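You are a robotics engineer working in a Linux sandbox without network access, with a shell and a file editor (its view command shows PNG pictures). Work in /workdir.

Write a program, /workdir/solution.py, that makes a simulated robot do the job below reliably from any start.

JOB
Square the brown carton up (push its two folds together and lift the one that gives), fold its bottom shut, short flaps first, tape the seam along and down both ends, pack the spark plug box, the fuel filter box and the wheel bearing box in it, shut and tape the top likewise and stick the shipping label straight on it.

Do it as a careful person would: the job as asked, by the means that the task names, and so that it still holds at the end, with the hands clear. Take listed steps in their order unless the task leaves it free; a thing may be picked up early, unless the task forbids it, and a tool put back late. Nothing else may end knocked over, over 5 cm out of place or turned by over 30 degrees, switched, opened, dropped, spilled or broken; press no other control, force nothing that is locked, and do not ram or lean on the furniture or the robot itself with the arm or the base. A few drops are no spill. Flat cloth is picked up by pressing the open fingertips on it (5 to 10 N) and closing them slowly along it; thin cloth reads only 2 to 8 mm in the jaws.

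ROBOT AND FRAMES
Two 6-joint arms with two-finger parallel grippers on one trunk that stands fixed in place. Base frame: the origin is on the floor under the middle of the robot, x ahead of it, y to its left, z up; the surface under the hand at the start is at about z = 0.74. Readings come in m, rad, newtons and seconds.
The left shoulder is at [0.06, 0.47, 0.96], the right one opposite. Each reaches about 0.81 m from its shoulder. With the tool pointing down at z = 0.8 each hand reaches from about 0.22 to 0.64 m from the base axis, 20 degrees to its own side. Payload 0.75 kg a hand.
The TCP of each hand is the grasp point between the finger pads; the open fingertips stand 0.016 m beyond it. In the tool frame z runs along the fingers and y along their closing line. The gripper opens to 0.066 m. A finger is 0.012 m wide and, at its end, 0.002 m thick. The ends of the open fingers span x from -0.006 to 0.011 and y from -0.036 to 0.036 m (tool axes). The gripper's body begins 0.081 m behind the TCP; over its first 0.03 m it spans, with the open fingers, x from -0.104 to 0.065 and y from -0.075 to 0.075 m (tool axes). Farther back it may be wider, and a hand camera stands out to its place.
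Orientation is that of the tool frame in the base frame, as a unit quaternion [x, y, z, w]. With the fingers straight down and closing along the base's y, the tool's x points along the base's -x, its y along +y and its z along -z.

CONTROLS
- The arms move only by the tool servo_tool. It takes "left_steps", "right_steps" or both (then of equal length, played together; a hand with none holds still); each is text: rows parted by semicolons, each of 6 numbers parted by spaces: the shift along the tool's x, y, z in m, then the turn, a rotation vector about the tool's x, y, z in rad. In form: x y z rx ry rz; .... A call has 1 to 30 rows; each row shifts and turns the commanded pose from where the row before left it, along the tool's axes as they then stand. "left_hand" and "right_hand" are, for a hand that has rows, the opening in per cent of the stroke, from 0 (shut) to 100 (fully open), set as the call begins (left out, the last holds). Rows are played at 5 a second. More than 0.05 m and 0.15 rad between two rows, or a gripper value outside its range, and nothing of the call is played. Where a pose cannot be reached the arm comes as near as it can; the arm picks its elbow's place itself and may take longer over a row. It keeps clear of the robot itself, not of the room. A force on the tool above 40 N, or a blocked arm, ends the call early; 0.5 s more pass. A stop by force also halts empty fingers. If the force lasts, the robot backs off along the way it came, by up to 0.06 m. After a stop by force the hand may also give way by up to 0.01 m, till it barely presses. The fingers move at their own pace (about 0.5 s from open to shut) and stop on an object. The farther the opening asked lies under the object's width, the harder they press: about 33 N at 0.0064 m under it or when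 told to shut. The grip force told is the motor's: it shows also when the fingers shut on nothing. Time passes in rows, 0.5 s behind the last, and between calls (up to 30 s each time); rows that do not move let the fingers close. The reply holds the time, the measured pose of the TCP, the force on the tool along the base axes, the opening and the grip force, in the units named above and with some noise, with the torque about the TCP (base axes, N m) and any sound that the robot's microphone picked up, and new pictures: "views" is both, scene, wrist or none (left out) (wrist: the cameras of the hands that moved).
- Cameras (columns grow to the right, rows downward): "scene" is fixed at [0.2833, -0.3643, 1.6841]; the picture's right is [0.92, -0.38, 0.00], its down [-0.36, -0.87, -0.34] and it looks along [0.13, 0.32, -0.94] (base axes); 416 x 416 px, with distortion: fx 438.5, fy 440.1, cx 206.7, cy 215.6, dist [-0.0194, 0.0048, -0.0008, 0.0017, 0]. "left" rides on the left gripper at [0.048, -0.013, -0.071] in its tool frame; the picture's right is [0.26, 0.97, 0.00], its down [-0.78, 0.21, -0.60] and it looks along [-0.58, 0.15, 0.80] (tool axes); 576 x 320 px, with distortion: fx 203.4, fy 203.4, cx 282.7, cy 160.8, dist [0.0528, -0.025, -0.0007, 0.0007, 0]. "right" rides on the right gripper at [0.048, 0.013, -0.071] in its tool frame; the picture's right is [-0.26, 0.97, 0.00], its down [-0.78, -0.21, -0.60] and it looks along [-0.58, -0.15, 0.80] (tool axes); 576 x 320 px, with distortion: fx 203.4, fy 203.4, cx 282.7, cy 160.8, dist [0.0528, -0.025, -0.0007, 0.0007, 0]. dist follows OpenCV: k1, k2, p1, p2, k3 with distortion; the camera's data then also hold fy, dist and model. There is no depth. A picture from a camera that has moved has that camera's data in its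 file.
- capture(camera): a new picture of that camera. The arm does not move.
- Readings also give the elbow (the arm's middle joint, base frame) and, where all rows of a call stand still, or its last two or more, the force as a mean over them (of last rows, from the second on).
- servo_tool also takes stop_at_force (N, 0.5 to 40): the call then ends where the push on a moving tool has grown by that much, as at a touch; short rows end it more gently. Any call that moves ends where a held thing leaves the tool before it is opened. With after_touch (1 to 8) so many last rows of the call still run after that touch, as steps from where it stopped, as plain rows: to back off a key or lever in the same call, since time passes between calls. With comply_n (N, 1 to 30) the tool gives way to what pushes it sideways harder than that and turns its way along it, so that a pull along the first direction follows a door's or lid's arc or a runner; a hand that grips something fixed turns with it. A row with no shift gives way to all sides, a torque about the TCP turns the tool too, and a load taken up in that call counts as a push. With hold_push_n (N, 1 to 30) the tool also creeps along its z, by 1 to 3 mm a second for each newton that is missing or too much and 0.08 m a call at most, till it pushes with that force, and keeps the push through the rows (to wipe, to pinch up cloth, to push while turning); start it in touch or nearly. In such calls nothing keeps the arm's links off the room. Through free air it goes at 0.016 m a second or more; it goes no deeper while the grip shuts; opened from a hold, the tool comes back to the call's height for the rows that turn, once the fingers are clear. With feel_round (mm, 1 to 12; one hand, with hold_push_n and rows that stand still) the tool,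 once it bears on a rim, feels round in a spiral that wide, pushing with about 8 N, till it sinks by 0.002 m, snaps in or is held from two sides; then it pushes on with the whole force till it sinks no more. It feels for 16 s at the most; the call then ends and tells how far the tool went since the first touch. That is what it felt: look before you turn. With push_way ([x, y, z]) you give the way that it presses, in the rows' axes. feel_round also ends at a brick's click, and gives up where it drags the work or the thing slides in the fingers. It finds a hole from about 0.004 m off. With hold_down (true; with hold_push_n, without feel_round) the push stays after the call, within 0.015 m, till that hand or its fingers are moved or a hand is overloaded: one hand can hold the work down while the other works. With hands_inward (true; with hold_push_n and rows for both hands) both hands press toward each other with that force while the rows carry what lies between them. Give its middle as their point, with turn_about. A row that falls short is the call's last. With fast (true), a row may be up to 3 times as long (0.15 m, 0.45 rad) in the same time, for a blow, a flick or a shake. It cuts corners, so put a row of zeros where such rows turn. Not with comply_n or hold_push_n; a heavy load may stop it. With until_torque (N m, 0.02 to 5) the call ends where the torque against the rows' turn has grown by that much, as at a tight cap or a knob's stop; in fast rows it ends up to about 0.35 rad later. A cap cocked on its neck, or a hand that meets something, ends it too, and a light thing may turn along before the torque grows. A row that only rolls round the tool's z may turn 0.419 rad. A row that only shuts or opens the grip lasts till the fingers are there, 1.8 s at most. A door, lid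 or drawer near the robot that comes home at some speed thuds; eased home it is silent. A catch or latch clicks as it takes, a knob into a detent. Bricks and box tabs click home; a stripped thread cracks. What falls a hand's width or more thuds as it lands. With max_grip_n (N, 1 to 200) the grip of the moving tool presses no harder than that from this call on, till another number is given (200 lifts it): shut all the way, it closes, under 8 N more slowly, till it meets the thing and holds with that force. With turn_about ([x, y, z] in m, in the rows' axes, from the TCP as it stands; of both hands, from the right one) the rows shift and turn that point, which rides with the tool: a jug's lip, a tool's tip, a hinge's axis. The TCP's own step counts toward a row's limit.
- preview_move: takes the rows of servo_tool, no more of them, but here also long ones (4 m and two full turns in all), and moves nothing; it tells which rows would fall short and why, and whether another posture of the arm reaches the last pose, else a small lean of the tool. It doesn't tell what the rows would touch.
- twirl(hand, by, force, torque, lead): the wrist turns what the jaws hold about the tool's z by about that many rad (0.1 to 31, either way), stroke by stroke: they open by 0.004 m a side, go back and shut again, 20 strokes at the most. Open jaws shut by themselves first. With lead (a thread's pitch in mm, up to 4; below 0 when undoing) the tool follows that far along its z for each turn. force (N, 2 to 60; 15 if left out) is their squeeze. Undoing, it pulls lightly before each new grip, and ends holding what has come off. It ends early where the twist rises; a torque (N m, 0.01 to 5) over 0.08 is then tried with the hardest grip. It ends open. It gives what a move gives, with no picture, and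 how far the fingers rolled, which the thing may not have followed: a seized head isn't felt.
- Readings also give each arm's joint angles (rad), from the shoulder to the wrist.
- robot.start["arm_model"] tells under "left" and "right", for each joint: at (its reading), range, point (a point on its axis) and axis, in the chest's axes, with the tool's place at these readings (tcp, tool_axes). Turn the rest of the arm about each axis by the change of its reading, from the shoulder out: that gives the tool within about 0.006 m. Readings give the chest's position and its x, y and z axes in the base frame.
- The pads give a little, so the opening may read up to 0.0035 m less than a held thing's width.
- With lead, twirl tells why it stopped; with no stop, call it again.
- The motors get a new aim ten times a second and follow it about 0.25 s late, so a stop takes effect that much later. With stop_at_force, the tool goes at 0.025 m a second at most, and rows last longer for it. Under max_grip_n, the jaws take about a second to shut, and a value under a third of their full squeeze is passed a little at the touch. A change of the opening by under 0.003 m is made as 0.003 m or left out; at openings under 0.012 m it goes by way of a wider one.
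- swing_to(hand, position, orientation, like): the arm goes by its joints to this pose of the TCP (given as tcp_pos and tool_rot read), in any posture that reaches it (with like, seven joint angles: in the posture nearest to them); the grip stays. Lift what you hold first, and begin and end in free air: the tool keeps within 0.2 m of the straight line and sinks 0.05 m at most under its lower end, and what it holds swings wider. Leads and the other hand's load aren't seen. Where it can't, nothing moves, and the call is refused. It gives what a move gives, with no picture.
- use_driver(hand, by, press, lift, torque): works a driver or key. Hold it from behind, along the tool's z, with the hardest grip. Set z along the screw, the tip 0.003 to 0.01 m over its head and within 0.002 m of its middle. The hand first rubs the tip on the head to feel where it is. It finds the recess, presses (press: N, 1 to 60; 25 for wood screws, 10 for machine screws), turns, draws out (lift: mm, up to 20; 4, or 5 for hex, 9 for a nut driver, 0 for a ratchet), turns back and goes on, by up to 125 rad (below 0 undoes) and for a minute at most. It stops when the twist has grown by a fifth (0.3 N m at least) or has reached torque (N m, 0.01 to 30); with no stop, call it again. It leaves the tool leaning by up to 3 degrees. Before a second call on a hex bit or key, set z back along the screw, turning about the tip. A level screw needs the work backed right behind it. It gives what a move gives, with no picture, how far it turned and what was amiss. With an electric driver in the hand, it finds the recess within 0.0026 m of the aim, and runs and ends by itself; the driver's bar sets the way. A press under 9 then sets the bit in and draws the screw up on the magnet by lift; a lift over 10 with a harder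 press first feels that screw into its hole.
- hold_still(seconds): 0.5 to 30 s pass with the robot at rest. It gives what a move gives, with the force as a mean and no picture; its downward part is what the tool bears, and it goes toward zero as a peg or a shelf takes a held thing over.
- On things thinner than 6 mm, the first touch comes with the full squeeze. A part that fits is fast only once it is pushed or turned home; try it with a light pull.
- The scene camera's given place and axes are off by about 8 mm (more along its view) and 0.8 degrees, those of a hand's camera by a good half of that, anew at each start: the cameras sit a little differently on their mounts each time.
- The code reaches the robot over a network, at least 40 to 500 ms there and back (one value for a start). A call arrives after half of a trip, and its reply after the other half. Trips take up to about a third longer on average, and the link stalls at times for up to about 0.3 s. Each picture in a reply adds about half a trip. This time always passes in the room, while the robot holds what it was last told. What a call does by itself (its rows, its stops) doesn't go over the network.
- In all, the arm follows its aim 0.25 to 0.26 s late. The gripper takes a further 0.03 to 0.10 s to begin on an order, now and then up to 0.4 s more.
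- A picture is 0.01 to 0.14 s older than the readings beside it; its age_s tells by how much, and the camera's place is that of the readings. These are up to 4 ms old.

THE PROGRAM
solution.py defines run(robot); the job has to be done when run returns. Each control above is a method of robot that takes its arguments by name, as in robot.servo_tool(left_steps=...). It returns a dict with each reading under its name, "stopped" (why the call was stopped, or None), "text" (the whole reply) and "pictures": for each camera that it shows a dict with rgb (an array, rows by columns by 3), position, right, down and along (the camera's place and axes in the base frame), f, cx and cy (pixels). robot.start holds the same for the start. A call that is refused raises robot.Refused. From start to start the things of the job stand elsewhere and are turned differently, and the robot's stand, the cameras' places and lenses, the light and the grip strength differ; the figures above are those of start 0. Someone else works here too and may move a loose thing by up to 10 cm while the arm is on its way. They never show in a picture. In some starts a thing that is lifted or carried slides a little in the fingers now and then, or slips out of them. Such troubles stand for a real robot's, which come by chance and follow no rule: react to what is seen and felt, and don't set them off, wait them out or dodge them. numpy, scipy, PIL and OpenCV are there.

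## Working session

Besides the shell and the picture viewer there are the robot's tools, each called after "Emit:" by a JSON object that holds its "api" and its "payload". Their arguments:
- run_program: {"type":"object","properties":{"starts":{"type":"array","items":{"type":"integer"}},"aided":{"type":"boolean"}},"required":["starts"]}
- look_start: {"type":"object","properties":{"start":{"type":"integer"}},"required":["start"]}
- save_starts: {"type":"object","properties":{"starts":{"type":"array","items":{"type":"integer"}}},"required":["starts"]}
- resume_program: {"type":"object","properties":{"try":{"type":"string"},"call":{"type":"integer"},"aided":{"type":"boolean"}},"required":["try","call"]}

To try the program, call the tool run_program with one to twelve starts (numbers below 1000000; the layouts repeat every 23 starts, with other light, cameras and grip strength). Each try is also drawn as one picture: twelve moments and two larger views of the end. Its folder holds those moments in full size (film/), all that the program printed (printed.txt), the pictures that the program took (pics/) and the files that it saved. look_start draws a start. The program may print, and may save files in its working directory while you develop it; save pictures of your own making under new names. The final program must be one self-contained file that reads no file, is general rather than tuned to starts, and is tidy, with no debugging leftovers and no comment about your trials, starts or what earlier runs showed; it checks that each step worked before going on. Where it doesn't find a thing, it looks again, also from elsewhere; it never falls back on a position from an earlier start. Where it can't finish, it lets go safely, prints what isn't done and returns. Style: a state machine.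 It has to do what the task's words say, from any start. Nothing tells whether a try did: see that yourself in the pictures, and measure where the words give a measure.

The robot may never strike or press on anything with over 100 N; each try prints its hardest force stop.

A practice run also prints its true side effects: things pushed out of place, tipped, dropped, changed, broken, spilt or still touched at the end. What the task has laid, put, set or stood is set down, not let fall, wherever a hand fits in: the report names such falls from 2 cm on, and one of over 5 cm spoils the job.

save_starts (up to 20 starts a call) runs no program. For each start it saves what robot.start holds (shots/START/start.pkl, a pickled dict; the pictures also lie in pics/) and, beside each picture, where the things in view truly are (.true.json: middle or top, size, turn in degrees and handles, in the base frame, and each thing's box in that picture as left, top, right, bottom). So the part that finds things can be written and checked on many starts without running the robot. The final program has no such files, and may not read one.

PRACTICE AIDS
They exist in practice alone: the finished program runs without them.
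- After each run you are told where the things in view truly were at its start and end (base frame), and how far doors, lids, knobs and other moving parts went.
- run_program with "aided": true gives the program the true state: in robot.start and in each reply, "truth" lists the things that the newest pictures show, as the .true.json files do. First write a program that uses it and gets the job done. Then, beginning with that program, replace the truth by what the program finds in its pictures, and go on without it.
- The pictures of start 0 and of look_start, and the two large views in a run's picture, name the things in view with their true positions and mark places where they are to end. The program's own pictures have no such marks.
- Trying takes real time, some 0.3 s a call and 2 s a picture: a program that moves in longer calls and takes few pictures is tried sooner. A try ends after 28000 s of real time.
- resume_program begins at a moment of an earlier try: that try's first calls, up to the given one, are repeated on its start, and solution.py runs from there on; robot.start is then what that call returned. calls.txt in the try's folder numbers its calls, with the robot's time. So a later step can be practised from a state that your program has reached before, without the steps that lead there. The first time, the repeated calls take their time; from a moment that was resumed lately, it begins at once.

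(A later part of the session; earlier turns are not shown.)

```bash
cd /workdir && cat src/p2_survey.py
```

```text
# ---------------------------------------------------------------- colours and edges

def ratios(view):
    """Brightness, and log ratios of red to green and green to blue, for each pixel."""
    if not hasattr(view, "ratios"):
        r, g, b = np.moveaxis(cv2.GaussianBlur(view.rgb.astype(np.float32), (0, 0), 1.0) + 4, 2, 0)
        view.ratios = g - 4, np.log(r / g), np.log(g / b)
    return view.ratios


def table_mask(view):
    light, rg, gb = ratios(view)
    return (rg < -0.07) & (gb > -0.1) & (gb < 0.35) & (light > 35)


def tan_mask(view):
    light, rg, gb = ratios(view)
    return (rg > 0.07) & (rg < 0.45) & (gb > 0.15) & (gb < 0.8) & (light > 45)


def pick(image, uv):
    return ndimage.map_coordinates(image, [uv[:, 1], uv[:, 0]], order=1, output=np.float32)


def ridge_points(image, least):
    """Sub-pixel places where the image rises most steeply, and the way it rises there."""
    gx, gy = (cv2.GaussianBlur(cv2.Sobel(image, cv2.CV_32F, i, 1 - i) / 8, (0, 0), 0.7) for i in (1, 0))
    slope = np.hypot(gx, gy)
    v, u = np.nonzero(slope > least)
    uv, peak = np.column_stack([u, v]).astype(float), slope[v, u]
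    way = np.column_stack([gx[v, u], gy[v, u]]) / peak[:, None]
    before, after = pick(slope, uv - way), pick(slope, uv + way)
    keep = (peak > before) & (peak >= after)
    uv += way * (0.5 * (before - after) / np.minimum(before - 2 * peak + after, -1e-9))[:, None]
    return uv[keep], way[keep]


def tan_edges(view):
    """Rays to the border between card or wood and the table, and its inward normals."""
    r, g, _ = np.moveaxis(cv2.GaussianBlur(view.rgb.astype(np.float32), (0, 0), 1.0), 2, 0)
    uv, way = ridge_points((r - g) / cv2.GaussianBlur(r + g + 8, (0, 0), 3), 0.018)
    keep = ((pick(tan_mask(view).astype(np.float32), uv + 3.5 * way) > 0.9)
            & (pick(table_mask(view).astype(np.float32), uv - 3.5 * way) > 0.9))
    if not keep.any():
        return np.zeros((0, 3)), np.zeros((0, 2))
    return view.sights(uv[keep][::3]), way[keep][::3]


# ---------------------------------------------------------------- survey

class Slab:
    """A flat tan thing on the table: the flat carton or a board.

    Each stretch of its outline is given as: outward normal, from and to along the side, and the
    distance out and height of its upper and of its lower edge.
    """

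    def __init__(self, size, stretches, near, reach, yaws):
        self.size, self.near, self.reach, self.yaws = size, near, reach, yaws
        self.normals = np.array([s[0] for s in stretches])
        self.figures = np.array([s[1:] for s in stretches])
        self.place = None

    def sides(self, place, eye):
        """Both ends and the outward normal of each stretch, as seen from the eye."""
        frame = flat(*place, TABLE)
        eye = frame.inv() @ eye
        first, last, out1, z1, out2, z2 = self.figures.T
        out = self.normals @ eye
        upper = (out1 - out) / (eye[2] - z1) > (out2 - out) / (eye[2] - z2)
        middle = self.normals * np.where(upper, out1, out2)[:, None] + np.where(upper, z1, z2)[:, None] * Z
        along = abs(self.normals[:, [1, 0, 2]])
        return (frame @ (middle + along * first[:, None]), frame @ (middle + along * last[:, None]),
                self.normals @ frame.R.T)


def board(size, near):
    a, b = size[0] / 2, size[1] / 2
    stretches = [(n, -along, along, out, 0.006, out, 0.0005) for n, out, along in
                 ((X, a, b), (-X, a, b), (Y, b, a), (-Y, b, a))]
    return Slab(size, stretches, near, 0.16, (-90, 90))


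def flat_carton():
    stretches = [(Y, -0.045, 0.045, 0.185, 0.006, 0.185, 0.0005), (-Y, -0.045, 0.045, 0.185, 0.012, 0.185, 0.005)]
    for n in (X, -X):
        flap = sorted(n[0] * vec(0.055, 0.12))
        stretches += [(n, 0.04, 0.18, 0.1225, 0.009, 0.1258, 0.002), (n, -0.03, 0.03, 0.1258, 0.012, 0.1258, 0.0005),
                      (n, -0.18, -0.04, 0.1258, 0.012, 0.1225, 0.003),
                      (Y, *flap, 0.182, 0.006, 0.182, 0.0005), (-Y, *flap, 0.182, 0.012, 0.182, 0.005)]
    return Slab((0.252, 0.366), stretches, (0.45, 0.02), 0.16, (-45, 46))


class Plan:
    """A level grid of points over the table."""

    def __init__(self, low, high, step):
        self.step = step
        self.xs, self.ys = (np.arange(a, b, step) for a, b in zip(low, high))
        self.x, self.y = np.meshgrid(self.xs, self.ys, indexing="ij")

    def warp(self, view, image, z):
        points = np.stack([self.x, self.y, np.full_like(self.x, z)], -1)
        return view.sample(image.astype(np.float32), points, self.x.shape)

    def box_kernel(self, size, yaw, rim):
        """Masks of a turned rectangle and of a rim round it."""
        n = int((math.hypot(*size) / 2 + rim) / self.step) + 1
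        x, y = np.meshgrid(*[np.arange(-n, n + 1) * self.step] * 2, indexing="ij")
        c, s = math.cos(yaw), math.sin(yaw)
        out = np.maximum(abs(c * x + s * y) - size[0] / 2, abs(c * y - s * x) - size[1] / 2)
        return (out <= 0).astype(np.float32), ((out > 0) & (out < rim)).astype(np.float32), out

    def best(self, score, allowed):
        i = np.unravel_index(np.argmax(np.where(allowed, score, -np.inf)), score.shape)
        return score[i], self.x[i], self.y[i]


def correlate(image, kernel):
    return cv2.filter2D(image, -1, kernel, borderType=cv2.BORDER_CONSTANT)


def guess_slabs(views, slabs):
    """Rough places of the slabs, from a plan of tan and table votes."""
    plan = Plan((0.1, -0.7), (0.9, 0.7), 0.005)
    tan = sum(plan.warp(v, tan_mask(v), BOARD_TOP) for v in views)
    table = sum(plan.warp(v, table_mask(v), BOARD_TOP) for v in views)
    bare, wood = table / (tan + table + 0.5), tan / (tan + table + 0.5)
    for slab in slabs:
        allowed = np.hypot(plan.x - slab.near[0], plan.y - slab.near[1]) < slab.reach
        found = []
        for yaw in np.arange(*slab.yaws, 3) * DEG:
            inside, rim, out = plan.box_kernel(slab.size, yaw, 0.02)
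            border = inside * (out > -0.02)
            score = (correlate(bare, rim / rim.sum() - inside / inside.sum() - border / border.sum())
                     + correlate(wood, border / border.sum()))
            found.append((*plan.best(score, allowed), yaw))
        score, *slab.place = max(found)
        if score < 0.5:
            raise Trouble("the flat carton and the two boards were not all seen")
        local = flat(*slab.place).inv() @ np.stack([plan.x, plan.y, 0 * plan.x], -1)
        taken = (abs(local[..., :2]) < vec(*slab.size) / 2).all(-1)
        bare[taken], wood[taken] = 0.5, 0.0


def outlines(slabs, places, eye):
    return [np.vstack(part) for part in zip(*(s.sides(p, eye) for s, p in zip(slabs, places)))]


def side_planes(start, end, eye):
    normals = np.cross(start - eye, end - eye)
    return normals / np.linalg.norm(normals, axis=1, keepdims=True)


def match_sides(pose, rays, inward, sides, gate):
    """For each edge ray the side that it belongs to, or -1."""
    start, end, outward = sides
    planes = side_planes(start, end, pose.p)
    planes *= -np.sign((planes * outward).sum(1))[:, None]
    rays = rays @ pose.R.T
    hits = pose.p + rays * ((BOARD_TOP - pose.p[2]) / np.minimum(rays[:, 2:], -1e-3))
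    along = ((hits[:, None] - start) * (end - start)).sum(2) / ((end - start) ** 2).sum(1)
    facing = (planes @ pose.R)[:, :2]
    facing /= np.linalg.norm(facing, axis=1, keepdims=True)
    miss = abs(rays @ planes.T)
    miss[(abs(along - 0.5) > 0.5 + 0.3 * gate / np.linalg.norm(end - start, axis=1))
         | (inward @ facing.T < 0.9)] = np.inf
    return np.where(miss.min(1) < gate, miss.argmin(1), -1)


def calibrate(body, views, slabs):
    """Fits the errors of both arms and all cameras, and the slabs' places, to the edges in the views."""
    arm_spread = np.r_[0.02, 0.01, 0.012, 0.05, 0.04, 0.025, [0.005] * 3, 0.006, 0.01, 0.002, [0.005] * 3, [0.006] * 3]
    spread = np.r_[arm_spread, arm_spread, 0.005, 0.005, 0.012, [0.009] * 3, [1.0] * 3 * len(slabs)]
    spans = {body.left: slice(0, 18), body.right: slice(18, 36), None: slice(36, 42)}
    prior = np.r_[np.zeros(42), np.ravel([s.place for s in slabs])]
    edges = [tan_edges(v) for v in views]

    def misses(x, view, rays, which):
        pose = view.placed(x[spans[view.arm]])
        start, end, _ = outlines(slabs, x[42:].reshape(-1, 3), view.told.p)
        return ((rays @ pose.R.T) * side_planes(start, end, pose.p)[which]).sum(1) * view.focal[0]

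    x = prior.copy()
    for gate in (30, 24, 18, 13, 9, 6, 4, 3, 2.5, 2.5):
        H, g = np.diag(spread ** -2), (x - prior) / spread ** 2
        shares = []
        for view, (rays, inward) in zip(views, edges):
            view.pose = view.placed(x[spans[view.arm]])
            sides = outlines(slabs, x[42:].reshape(-1, 3), view.pose.p)
            which = match_sides(view.pose, rays, inward, sides, gate / view.focal[0])
            shares.append(((which >= 0).sum(), len(which)))
            rays, which = rays[which >= 0], which[which >= 0]
            r = misses(x, view, rays, which)
            columns = np.r_[np.arange(42)[spans[view.arm]], 42:len(x)]
            J = np.column_stack([misses(x + 1e-5 * np.eye(len(x))[c], view, rays, which) - r for c in columns]) / 1e-5
            weight = 0.15 / (1 + (3 * r / gate) ** 2) / (gate / 2.5) ** 2
            H[np.ix_(columns, columns)] += J.T @ (J * weight[:, None])
            g[columns] += J.T @ (weight * r)
        x -= np.linalg.solve(H, g)
    for arm in body.arms.values():
        arm.errors = x[spans[arm]].copy()
    body.scene_errors = x[36:42].copy()
    for view in views:
        view.pose = view.placed(x[spans[view.arm]])
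    for slab, place in zip(slabs, x[42:].reshape(-1, 3)):
        slab.place = place
    return np.array(shares)


def make_slabs():
    return [flat_carton(), board((0.35, 0.16), (0.48, 0.35)), board((0.35, 0.22), (0.45, -0.32))]


REST = vec(-0.25, -0.55, 2.1, 0.0, 1.45, -0.25)
SURVEY = np.array([[-0.1, -0.62, 2.72, 0.88, 0.62, -2.67], [0.47, 0.66, 1.12, -0.36, 1.72, -2.66],
                   [0.8, 0.15, 1.86, -0.09, 1.02, -2.01], [1.45, -0.12, 2.28, -1.48, 1.39, -1.31],
                   [0.53, 0.13, 2.0, -0.58, 0.57, -0.91], [0.7, -0.14, 2.55, 1.94, 0.48, -0.6],
                   [0.56, 0.3, 1.58, 0.39, 1.71, -0.1], [0.95, -0.11, 2.12, 0.13, 0.63, 0.89],
                   [0.18, 0.18, 1.89, 1.17, 1.17, 1.93], [0.54, 0.56, 1.17, 0.04, 1.48, 2.02]])


def survey(body):
    """Looks at the table from many sides, calibrates, and returns the slabs and the views."""
    arms = (body.left, body.right)
    for arm in arms:
        body.swing(arm, REST)
    views = [body.look("scene")]
    for q in SURVEY:
        body.sweep({arm: q for arm in arms})
        body.call("hold_still", seconds=0.5)
        views += [body.look(arm.name) for arm in arms]
    body.sweep({arm: REST for arm in arms})
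    slabs = make_slabs()
    for _ in range(2):
        guess_slabs(views, slabs)
        shares = calibrate(body, views, slabs)
    return slabs, views, shares
```

```bash
cd /workdir && for f in dev/steps.py dev/harness.py dev/load.py dev/dry.py dev/world.py dev/geo.py dev/use.sh dev/lg.sh dev/truth0.py; do echo "#### $f"; cat $f; done
```

```text
#### dev/steps.py
from geo import *
from t4 import palm,tilt
def short2(K,side,d,h,y,tau,lean,width=STROKE):
    """inner fingertip d inside the hinge and h above it, y toward the other side; lean: toward the middle"""
    R=ry(-side*lean*DEG)@aim(vec(0,-side*math.sin(tau*DEG),-math.cos(tau*DEG)),side*Y)
    inner=-np.sign(R[0,1])*side
    return K@Pose(vec(side*(0.11-d),-side*y,0.0475+h)-R@vec(0.002,inner*(width/2+0.002),TIP),R)
SH=[(-0.03,0.10,0.0,48,20),(-0.028,0.063,0.004,44,20),(-0.008,0.063,0.004,42,20),(0.018,0.058,0.004,36,12),(0.04,0.046,0.002,28,3),(0.05,0.032,0.0,25,0),(0.05,0.026,0.036,25,0),(0.044,0.0,0.04,25,0),(0.033,-0.028,0.04,25,0)]
SF=[(0,0),(0,0),(-2,-2),(-3,-2.5),(-2.5,-2.5),(-1.8,-3),(-1.6,-3),(0,-4),(2.5,-3)]
def level(K,side,d,h,pitch,x=0.0):
    R=aim(vec(0,-side*math.cos(pitch*DEG),-math.sin(pitch*DEG)),-Z)
    return K@Pose(vec(x,side*(0.075-d),0.051+h)-R@vec(0.006,0,TIP),R)
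LG=[(-0.03,0.058,12),(-0.004,0.058,12),(0.017,0.056,12),(0.037,0.046,13),(0.052,0.028,14),(0.058,0.008,40)]
if __name__=='__main__':
    K=flat(0.415,0.04,25*DEG,0.866)
    for k in SH+[(0.008,-0.028,0.04,25,0,0.012)]:
        a=max(0,math.degrees(math.atan2(k[0],k[1]))); O=panels(K,(a,a,0,0)); P={s:short2(K,s,*k) for s in (1,-1)}; w=k[5] if len(k)>5 else STROKE
        print(k,'a %.0f'%a,[(near(O,P[r.side]@BODY),near(O,P[r.side]@finger_points(w)),round(r.room(P[r.side])/DEG)) for r in (LA,RA)],'apart %.0f'%(1000*apart(P[1],P[-1],w,w)))
    for wr in (1,-1):
      for k in LG:
        a=max(0,math.degrees(math.atan2(k[0],k[1]))); O=panels(K,(90,90,a,a)); P={s:level(K,s,*k) for s in (1,-1)}
        print(wr,k,'a %.0f'%a,[(near(O,P[r.side]@BODY),round(r.room(P[r.side],wr)/DEG),(r.ik(P[r.side],wr)[3:]/DEG).round()) for r in (LA,RA)],'apart %.0f'%(1000*apart(P[1],P[-1],bl=wr,br=wr)))
    for arm in (LA,RA):
        P=[]
        for s in np.linspace(0,1,19):
            a=s*90*DEG; k=flat(0.433,0.02,0).toward(K,s); k.p[2]=TABLE+0.113*math.cos(a)+0.126*math.sin(a)
            P.append(palm(k@Pose(R=ry(a)),arm.side,-70*DEG,tilt(-70*DEG+a),0.0785))
        check(arm,P+[P[-1].back(0.04)],wrist=-1)
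def arc(a,r): a*=DEG; return r*math.sin(a)-0.0035*math.cos(a), r*math.cos(a)+0.0035*math.sin(a)
def FF(a,r,M=0.22): a*=DEG; return -M/r*math.cos(a),-M/r*math.sin(a)
def touch(R,point,normal,at=0.0):
    """tip (at: place along the closing line) rests on the surface point"""
    m=normal@R
    return Pose(point+normal*(0.006*abs(m[0])+0.001*abs(m[1]))-R@vec(0.004,at,TIP),R)
def slant(heading,tau,up=-1):
    z=vec(math.cos(heading*DEG)*math.sin(tau*DEG),math.sin(heading*DEG)*math.sin(tau*DEG),-math.cos(tau*DEG))
    return aim(z,up*Z)
def lflap(K,side,x,a,r,tau=50,off=0.0):
    d,h=arc(a,r); n=vec(0,side*math.cos(a*DEG),math.sin(a*DEG))
    return K@touch(slant(-100 if side>0 else 57,tau),vec(x,side*(0.075-d),0.051+h)+off*n,n)
def straddle(K,x,y,width,tau=50,lift=0.0):
    R=slant(57,tau); far=np.sign(R[0,1]); h=unit(np.cross(R[:,1]*far,Z))
    P=touch(turn(h*-lift/0.066)@R,vec(x,y,0.0523+lift*width/0.132),Z)
    return K@P
GUN=np.column_stack([-Z,-X,Y])
def gun_at(K,x,z,lean,y=0.0): return K@Pose((x,y,z),ry(lean*DEG)@GUN)
G0=Pose((0.620,0.290,0.775))
HG=G0.inv()@tip_at(vec(0.442,0.323,0.753),DOWN)
def rolled(G,a,lift=0.0):
    piv=Pose((0,0.113,-0.027)); return (G@piv@Pose(R=rx(-a*DEG))@piv.inv()).shifted(lift*Z)
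def cyl(c,r): return np.array([(c[0]+r*math.cos(t),c[1]+r*math.sin(t),z) for t in np.arange(0,6.28,0.2) for z in (-0.027,0,0.027)])
GUNP=np.vstack([cyl((-0.106,0.06),0.053),cyl((0,0),0.012),lattice((-0.295,0.0225,-0.018),(-0.165,0.0435,0.018),0.01)])
HG=G0.inv()@tip_at(vec(0.430,0.323,0.755),DOWN@rz(math.pi))
COM=vec(-0.115,0.05,0)
def track(s):
    """roller centre (x,z), outward normal angle; s = length along the card from the middle of the top"""
    r=0.012; a=0.1125; top=0.0523; sg=np.sign(s) or 1; u=abs(s); ph=np.clip((u-a)/r,0,math.pi/2)
    return sg*(min(u,a)+(r+0.001)*math.sin(ph)),top+r*math.cos(ph)-max(0,u-a-r*math.pi/2),sg*ph
def lay(K,H,s,lean,N,drag=1.0,off=0.0):
    x,z,ph=track(s); n=K.R@vec(math.sin(ph),0,math.cos(ph)); t=K.R@vec(math.cos(ph),0,-math.sin(ph))
    G=gun_at(K,x,z,lean).shifted(off*n); F=-N*n+drag*(0.25*N+1.0)*t; P=G@H
    M=(np.cross(G.p-P.p,F)+np.cross(G@COM-P.p,3.8*Z))@P.R[:,2]
    return P@Pose(R=rz(2.5*DEG*M)),F
def side_hold(K,x,y=-0.06,depth=0.0):
    return K@touch(slant(90,50),vec(x,y,0.0523-depth),Z)
def palm2(K,side,lean,t,out=0.0):
    n,w=side*Y,ry(lean)@Z
    R=aim(-(n*math.cos(t)+w*math.sin(t)),-w)
    return K@tip_at(n*(0.0785+out+0.002*math.sin(t)),R)
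def gentle(lean): return min(25*DEG,math.asin(min(1,0.2/math.cos(lean))))
def tumble_path(A,B,before,after,lean,grasp=(0,0,0)):
    out=[]
    for s in np.linspace(0,1,11):
        a=s*90*DEG; k=A.toward(B,s); k.p[2]=TABLE+before*math.cos(a)+after*math.sin(a)+0.015
        out.append((k@Pose(R=ry(a))@Pose(grasp),lean,gentle(lean+a)))
    return out
def slide_path(A,B,lean,t0,t1): return [(A.toward(B,s),lean,t0+s*(t1-t0)) for s in np.linspace(0,1,6)]
def splay(K,side,a,r=0.058,tau=33):
    a*=DEG; way=vec(0,side*math.sin(a),math.cos(a)); n=vec(0,-side*math.cos(a),math.sin(a))
    R=aim(vec(0,-side*math.sin(tau*DEG),-math.cos(tau*DEG)),side*Y)
    gap=0.00175+(0.075-r)*max(0,math.tan((tau+16)*DEG-a))
    return K@Pose(vec(0,side*0.077,0.0505)+r*way+gap*n-R@vec(0.010,0,TIP),R),K.R@(-n*0.25/r)
def pinch(B,yaw,lean,along=0.0,depth=0.011):
    """B: frame on the middle of the box's top"""
    F=B@Pose(R=rz(yaw*DEG))
    return F@Pose((along,0,-depth),ry(-lean*DEG)@DOWN)@Pose((-0.004,0,-TIP))
def fold_short(K,side,a,r,tau=25):
    a*=DEG; way=vec(-side*math.sin(a),0,math.cos(a)); n=vec(side*math.cos(a),0,math.sin(a))
    R=aim(vec(0,-side*math.sin(tau*DEG),-math.cos(tau*DEG)),side*Y)
    gap=0.00175+(0.075-r)*math.tan(max(0,19*DEG-a))+0.002*abs(math.cos(a))+0.003*math.sin(a)
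    return K@Pose(vec(side*0.1115,0,0.0465)+r*way+gap*n-R@vec(0.004,0,TIP),R),K.R@(-n*0.22/r)
def fold_long(K,side,a,r,x=0.03):
    a*=DEG; way=vec(0,-side*math.sin(a),math.cos(a)); n=vec(0,side*math.cos(a),math.sin(a))
    return K@touch(slant(-78-K.yaw/DEG,45) if side>0 else slant(57,50),vec(x,side*0.077,0.0505)+r*way+0.00175*n,n),K.R@(-n*0.25/0.058)
SA=[(0,0.06),(15,0.06),(30,0.06),(45,0.058),(60,0.055),(75,0.052),(90,0.05),(105,0.047),(120,0.044),(135,0.042),(146,0.04),(156,0.04)]
def nip(F,x,z,tilt,cam=1,y=0.0):
    """F: label frame (x toward its free end); fingertips meet at (x,y,z)"""
    return F@tip_at(vec(x,y,z),ry(tilt*DEG)@aim(X,cam*Y))@Pose((-0.004,0,0))
#### dev/harness.py
from load import *
import traceback
class Proxy:
    def __init__(s,robot,n=0):
        s._r=robot; s.start=robot.start; s.Refused=robot.Refused; s.n=n; s.truth={}; s.t0=time.time(); s.clock=0; s.body=None; s.take(robot.start,'start',{})
    def take(s,r,name,kw):
        s.fresh={t['name']:t for t in r.get('truth') or []}; s.truth.update(s.fresh); s.clock=r.get('clock',s.clock); s.last=r
        e={k:v for k,v in r.items() if k!='pictures'}; e.update(call=name,kw=kw,n=s.n,wall=time.time()-s.t0,pics={})
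        if s.body: e['arms']={h:dict(goal=a.goal.copy(),errors=a.errors.copy(),sent=a.sent.p.copy(),sentR=a.sent.R.copy(),push=a.push.copy()) for h,a in s.body.arms.items()}; e['scene_errors']=s.body.scene_errors
        for c,p in (r.get('pictures') or {}).items():
            e['pics'][c]={k:v for k,v in p.items() if k!='rgb'}; fn='p%04d_%s.png'%(s.n,c); e['pics'][c]['file']=fn
            cv2.imwrite(fn,p['rgb'][...,::-1])
        with open('log.pkl','ab') as f: pickle.dump(e,f)
        for line in r.get('text','').split('\n'):
            if not line.startswith(('clock','left','right','chest','pictures','truth','taken')) and line.strip(): say('  #%d %s'%(s.n,line[:200]))
        return r
    def __getattr__(s,name):
        def f(**kw):
            r=getattr(s._r,name)(**kw); s.n+=1; return s.take(r,name,kw)
        return f
_log=[]
def say(*a):
    if not _log: _log.append(open('log.txt','w'))
    print(*a,file=_log[0],flush=True)
class NS: pass
def begin(robot,ck=None):
    if ck is None:
        px=Proxy(robot); body=Body(px); st=NS()
    else:
        body,st,n=pickle.load(open('/workdir/runs/'+ck+'.pkl','rb')); px=Proxy(robot,n); body.robot=px; body.read(robot.start)
    px.body=body; return body,st
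def mark(body,st,name):
    px=body.robot; body.robot=None
    pickle.dump((body,st,px.n),open(name+'.pkl','wb')); body.robot=px; say('MARK',name,'call',px.n,'t',px.clock,'wall %.0f'%(time.time()-px.t0))
def rep(body,tag=''):
    px=body.robot; out=[]
    for a in body.arms.values():
        out.append('%s e%s F%s w%.0f'%(a.name[0],np.round((a.pose.p-a.target.p)*1000).astype(int).tolist(),np.round(a.force).astype(int).tolist(),a.width*1000))
    T=px.fresh; c=''
    for n,t in sorted(T.items()):
        if 'now' in t: w=n.split(); c+=' %s%s:%.0f'%(w[2][0].upper(),w[3][0],t['now'])
    if 'brown carton' in T: t=T['brown carton']; c+=' C%s y%.0f t%s'%(t['centre'],t['yaw'],t['tilt'])
    say('%d %s'%(px.n,tag),*out,'|',c)
def snap(body,tag='',*cams):
    V=[body.look(c) for c in cams or ['scene']]; rep(body,tag); return V
def guarded(f):
    def run(robot):
        try: f(robot)
        except Exception: say(traceback.format_exc()[-900:])
    return run
def peek(b,arm,eye,tgt,low=0.80,keep=None,pitch=-0.3,go=True):
    """put the arm's camera at eye, looking at tgt (a little above the fingers)"""
    if not hasattr(arm,'seat'): arm.seat=b.look(arm.name).seat
    pts=np.vstack([HAND_BODY,finger_points(arm.width)]); best=[]
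    for roll in np.arange(0,360,15)*DEG:
        T=Pose(eye,aim(vec(*tgt)-vec(*eye),vec(1,0.01,0.013))@rz(roll)@rx(pitch))@arm.seat.inv(); P=T@pts
        if P[:,2].min()>low and arm.room(T)>0.1 and (keep is None or keep(P)): best.append((abs(arm.ik(T)-arm.goal).max(),roll,T))
    if not best: say('no peek',eye); return None
    T=min(best,key=lambda x:x[0])[2]
    if go: b.sweep({arm:arm.ik(T)}); b.call('hold_still',seconds=0.5); return b.look(arm.name)
    return T
def cpose(b):
    """true pose of the carton from its walls: x from right wall to left wall, z along the tube (toward the top flaps)"""
    T=b.robot.fresh; g=lambda n:T.get('brown carton '+n)
    return {n:vec(*t['centre']) for n in ('left wall','right wall','back wall') for t in [g(n)] if t},{n:vec(*t['axis']) for n in ('left wall','right wall','back wall') for t in [g(n)] if t}
#### dev/load.py
import glob,pickle,json,time,os,sys
for _f in sorted(glob.glob('/workdir/src/p*.py')): exec(compile(open(_f).read(),_f,'exec'))
np.set_printoptions(precision=4,suppress=True,linewidth=170)
def readlog(d):
    out=[]
    with open(d+'/log.pkl','rb') as f:
        while True:
            try: e=pickle.load(f); out.append({**(out[-1] if out else {}),**e})
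            except EOFError: return out
class Fake:
    class Refused(Exception): pass
    def __init__(s,start): s.start=start
def logviews(d,body=None):
    L=readlog(d); body=body or Body(Fake(L[0])); V=[]
    for e in L:
        body.read(e)
        if 'arms' in e:
            for h,a in e['arms'].items(): body.arms[h].errors=a['errors']
            body.scene_errors=e['scene_errors']
        for c,p in e['pics'].items():
            v=View({**p,'rgb':cv2.imread(d+'/'+p['file'])[...,::-1].copy()},body.arms.get(c)); v.file=p['file']; v.e=e
            v.pose=v.placed(body.scene_errors if v.arm is None else v.arm.errors); V.append(v)
    return body,V
#### dev/dry.py
"""python3 dev/dry.py eN : kinematic dry run (joints follow their goals, pictures are blank)"""
import sys,os,importlib,re; sys.path.insert(0,'/workdir/dev')
import harness
from harness import *
name=sys.argv[1]; src=open('/workdir/dev/%s.py'%name).read(); ck=re.search(r"begin\(robot,'([^']*)'",src).group(1)
b,st,n=pickle.load(open('/workdir/runs/'+ck+'.pkl','rb')); Lg=readlog('/workdir/runs/'+ck.split('/')[0]); last=[e for e in Lg if e['n']<=n][-1]
T={}
for e in Lg:
    if e['n']<=n: T.update({t['name']:t for t in e.get('truth') or []})
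PIC={}
for d in ('007_start20',):
    for e in readlog('/workdir/runs/'+d):
        for c,p in e['pics'].items(): PIC[c]=(p,e)
class Dry:
    class Refused(Exception): pass
    def __init__(s): s.start={k:v for k,v in last.items() if k not in('pics','arms')}; s.start['text']=''; s.start['truth']=list(T.values()); s.t=0
    def __getattr__(s,name):
        def f(**kw):
            r=dict(s.start); body=BODY[0]
            for h,a in body.arms.items():
                r[h+'_joint angles']=np.insert(a.goal,2,0).tolist()
                if h+'_hand' in kw: s.start[h+'_grip_width']=r[h+'_grip_width']=kw[h+'_hand']*STROKE/100
            s.t+=0.8+0.2*max([kw[k].count(';')+1 for k in kw if k.endswith('_steps')] or [0]); r['clock']=s.t
            if name=='capture':
                c=kw['camera']; p,e=PIC[c]; p=dict(p,rgb=np.zeros((8,8,3),np.uint8))
                if c!='scene':
                    a=body.arms[c]; M=a.chain(a.goal)[0]@a.chain(np.delete(e[c+'_joint angles'],2))[0].inv()
                    p['position']=M@p['position']
                    for k in ('right','down','along'): p[k]=M.R@p[k]
                r['pictures']={c:p}
            return r
        return f
BODY=[]; _b=harness.begin
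def begin(robot,ck=None):
    b,st=_b(robot,ck); BODY.append(b); return b,st
harness.begin=begin
os.makedirs('/tmp/dry',exist_ok=True); os.chdir('/tmp/dry')
importlib.import_module(name).run(Dry())
t=open('log.txt').read().splitlines(); print('\n'.join(x[:150] for x in t if not re.match(r'\d+ |     roller',x)))
#### dev/world.py
from load import *
from truth0 import truth,flatpose
def obstacles(S,G):
    """S: spares board frame (x along .35), G: gun centre frame"""
    return dict(feeder=Block(S@flat(0.094,-0.02,0),0.142,0.12,0.082),red=Block(S@flat(-0.125,-0.03,0),0.026,0.088,0.032),green=Block(S@flat(-0.05,-0.055,0),0.036,0.07,0.04),
      blue=Block(S@flat(-0.045,0.055,0),0.048,0.048,0.03),handle=Block(G@flat(-0.089,-0.017,0),0.13,0.022,0.053),roll=Block(G@flat(0.035,0.01,0),0.106,0.106,0.064),roller=Block(G@flat(0.12,-0.035,0),0.07,0.056,0.063),
      table=Block(flat(0.6,0,0),0.7,1.6,0.0),leaflet=Block(flat(0.8,-0.03,0),0.2,0.44,0.265))
def worlds():
    out={}
    for s in range(21):
        T=truth(s)
        if 'spares board' not in T: continue
        t=T['spares board']; S=flat(*t['centre'][:2],(t['yaw']+90)*DEG)
        g=T.get('red tape gun'); G=flat(*g['centre'][:2],g['yaw']*DEG) if g else flat(0.45,0.325,0)
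        out[s]=obstacles(S,G)
    return out
W=worlds()
def check(arm,poses,width=STROKE,skip=(),tag='',wrist=1):
    pts=np.vstack([HAND_BODY,finger_points(width)]); P=np.vstack([p@pts for p in poses]); o={}
    for s,w in W.items():
        for k,b in w.items():
            if k in skip: continue
            d=b.distance(P).min()
            if d<o.get(k,(0.02,))[0]: o[k]=(round(d,3),s)
    Q=[arm.ik(p,wrist) for p in poses]; room=min(arm.room(p,wrist) for p in poses)
    if any(q is None for q in Q): print(tag,arm.name,'UNREACHABLE',[i for i,q in enumerate(Q) if q is None]); return
    Q=np.array(Q)/DEG
    print(tag,arm.name,'room %.0f jump %.0f'%(room/DEG,abs(np.diff(Q,axis=0)).max() if len(Q)>1 else 0),Q.min(0).round(),Q.max(0).round(),{k:(float(v[0]),v[1]) for k,v in o.items()})
LA,RA=Arm('left'),Arm('right')
#### dev/geo.py
from world import *
from scipy.spatial import cKDTree
class Box:
    def __init__(s,frame,half): s.frame=frame; s.half=vec(*half)
    distance=Block.distance
def panels(K,up=(0,0,0,0),down=(0,0)):
    """K at wall centre; up: near,far,left,right flap angles (deg); down: short,long"""
    o={}
    for n,yaw,d,w,h,a,a2 in (('near',180,0.11,0.075,0.0475,up[0],down[0]),('far',0,0.11,0.075,0.0475,up[1],down[0]),('left',90,0.075,0.11,0.051,up[2],down[1]),('right',-90,0.075,0.11,0.051,up[3],down[1])):
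        F=K@Pose(R=rz(yaw*DEG))
        o[n+'W']=Box(F@Pose((d+0.00175,0,0)),(0.00175,w,h))
        o[n+'F']=Box(F@Pose((d,0,h),ry(-a*DEG))@Pose((0.00175,0,0.0375)),(0.00175,w-0.003,0.0375))
        o[n+'D']=Box(F@Pose((d,0,-h),ry(a2*DEG))@Pose((0.00175,0,-0.0375)),(0.00175,w-0.003,0.0375))
    return o
def dense(lo,hi): return lattice(lo,hi,0.006)
CAM=vec(0.052,0,-0.078)
def shell(P,lo,hi): 
    P=dense(lo,hi); return P[((abs(P-lo)<1e-6)|(abs(P-hi)<1e-6)).any(1)]
BODY=np.vstack([shell(0,(-0.03,-0.075,-0.105),(0.03,0.075,-0.075)),shell(0,(0.04,-0.027,-0.09),(0.064,0.027,-0.066)),shell(0,(-0.11,-0.022,-0.14),(-0.06,0.022,-0.09)),shell(0,(-0.033,-0.033,-0.23),(0.033,0.033,-0.105))])
def limb(arm,pose,wrist):
    q=arm.ik(pose,wrist); _,p,_=arm.chain(q); return np.linspace(p[2],p[3],16)
def near(obs,P):
    d,k=min((b.distance(P).min(),k) for k,b in obs.items()); return '%s %.0f'%(k,d*1000)
def apart(PL,PR,wl=STROKE,wr=STROKE,bl=1,br=1,extra=None):
    A=PL@np.vstack([BODY,finger_points(wl)]); B=PR@np.vstack([BODY,finger_points(wr)])
    if extra is not None: A=np.vstack([A,extra])
    d=cKDTree(A).query(B)[0].min()
    try:
        a,b=limb(LA,PL,bl),limb(RA,PR,br)
        d=min(d,cKDTree(A).query(b)[0].min()-0.035,cKDTree(B).query(a)[0].min()-0.035,cKDTree(a).query(b)[0].min()-0.07)
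    except Exception: pass
    return d
def short(K,side,d,h,y,tau,beta,width=STROKE):
    """inner fingertip d inside the hinge, h above it"""
    R=aim(vec(math.tan(beta*DEG) if side>0 else 0,-side*math.tan(tau*DEG),-1),side*Y)
    inner=-np.sign(R[0,1])*side
    return K@Pose(vec(side*(0.11-d),-side*y,0.0475+h)-R@vec(-0.002,inner*width/2,TIP),R)
SHORT=[(-0.035,0.09,0.01,54,28),(-0.035,0.058,0.01,46,22),(0.012,0.052,0.01,38,16),(0.04,0.04,0.022,32,12),(0.04,0.0,0.043,28,12),(0.036,-0.028,0.043,27,12)]
def long_(K,side,x,d,h,tau,skew=0,width=0.0):
    R=rz(skew*DEG)@aim(vec(0,-side*math.sin(tau*DEG),-math.cos(tau*DEG)),side*Y)
    return K@Pose(vec(x,side*(0.075-d),0.051+h)-R@vec(0.010,0,TIP),R)
if __name__=='__main__':
    K=flat(0.419,0.027,0,0.866)
    for k in SHORT[:2]: print([round(r.room(short(K,r.side,*k))/DEG) for r in (LA,RA)])
    for k in ((-0.02,0.055,50),(0.03,0.045,45),(0.055,0.004,45)):
        a=max(0,math.degrees(math.atan2(k[0],k[1]))); O=panels(K,(90,90,a,a)); P={s:long_(K,s,0,*k) for s in (1,-1)}
        print(k,'a %.0f'%a,[(near(O,P[r.side]@BODY),round(r.room(P[r.side])/DEG)) for r in (LA,RA)],'apart %.0f'%(1000*apart(P[1],P[-1])))
#### dev/use.sh
#!/bin/bash
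printf "import sys; sys.path.insert(0,'/workdir/dev')\n" > /workdir/solution.py; cat /workdir/dev/$1.py >> /workdir/solution.py; date
#### dev/lg.sh
#!/bin/bash
# show the log of the newest run (or $1)
d=${1:-$(ls -d /workdir/runs/* | tail -1)}; cut -c1-${2:-190} $d/log.txt | sed -E 's/ [BFLR][bt]:-?0\b//g; s/ w(66|0)\b//g'
#### dev/truth0.py
import sys; sys.path.insert(0,'/workdir/dev')
from load import *
def truth(s):
    T={}
    for f in glob.glob(f'/workdir/shots/{s}/pics/*.true.json'):
        t=json.load(open(f)); t=t['things']
        T.update({x['name']:x for x in t})
    return T
def flatpose(T):
    c=T['brown carton back wall']; a=c['axis']; return flat(*c['centre'][:2],math.atan2(-a[1],-a[0]))@Pose((0,0.075,0))
if __name__=='__main__':
  for s in range(21):
    T=truth(s); C=flatpose(T); o='%2d C %.3f %.3f %4.0f z%.3f|'%(s,*C.p[:2],C.yaw/DEG,T['brown carton back wall']['centre'][2])
    for n,k in (('spares board','S'),('tape gun board','GB'),('red tape gun','G'),('wheel bearing box','W'),('label feeder','F')):
        if n in T:
            t=T[n]; P=flat(*t['centre'][:2],t['yaw']*DEG); cs=np.array([[a*t['size'][0]/2,b_*t['size'][1]/2,0] for a in np.linspace(-1,1,21) for b_ in np.linspace(-1,1,21)])
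            loc=C.inv()@(P@cs); m=abs(loc[:,0])<0.08
            gap=(abs(loc[m,1]).min()-0.185) if m.any() else 0.999
            o+=' %s(%.3f %.3f %4.0f gap %3.0f)'%(k,*t['centre'][:2],t['yaw'],gap*1000) if k in('S','GB','G') else ' %s %3.0f'%(k,gap*1000)
    print(o)
```

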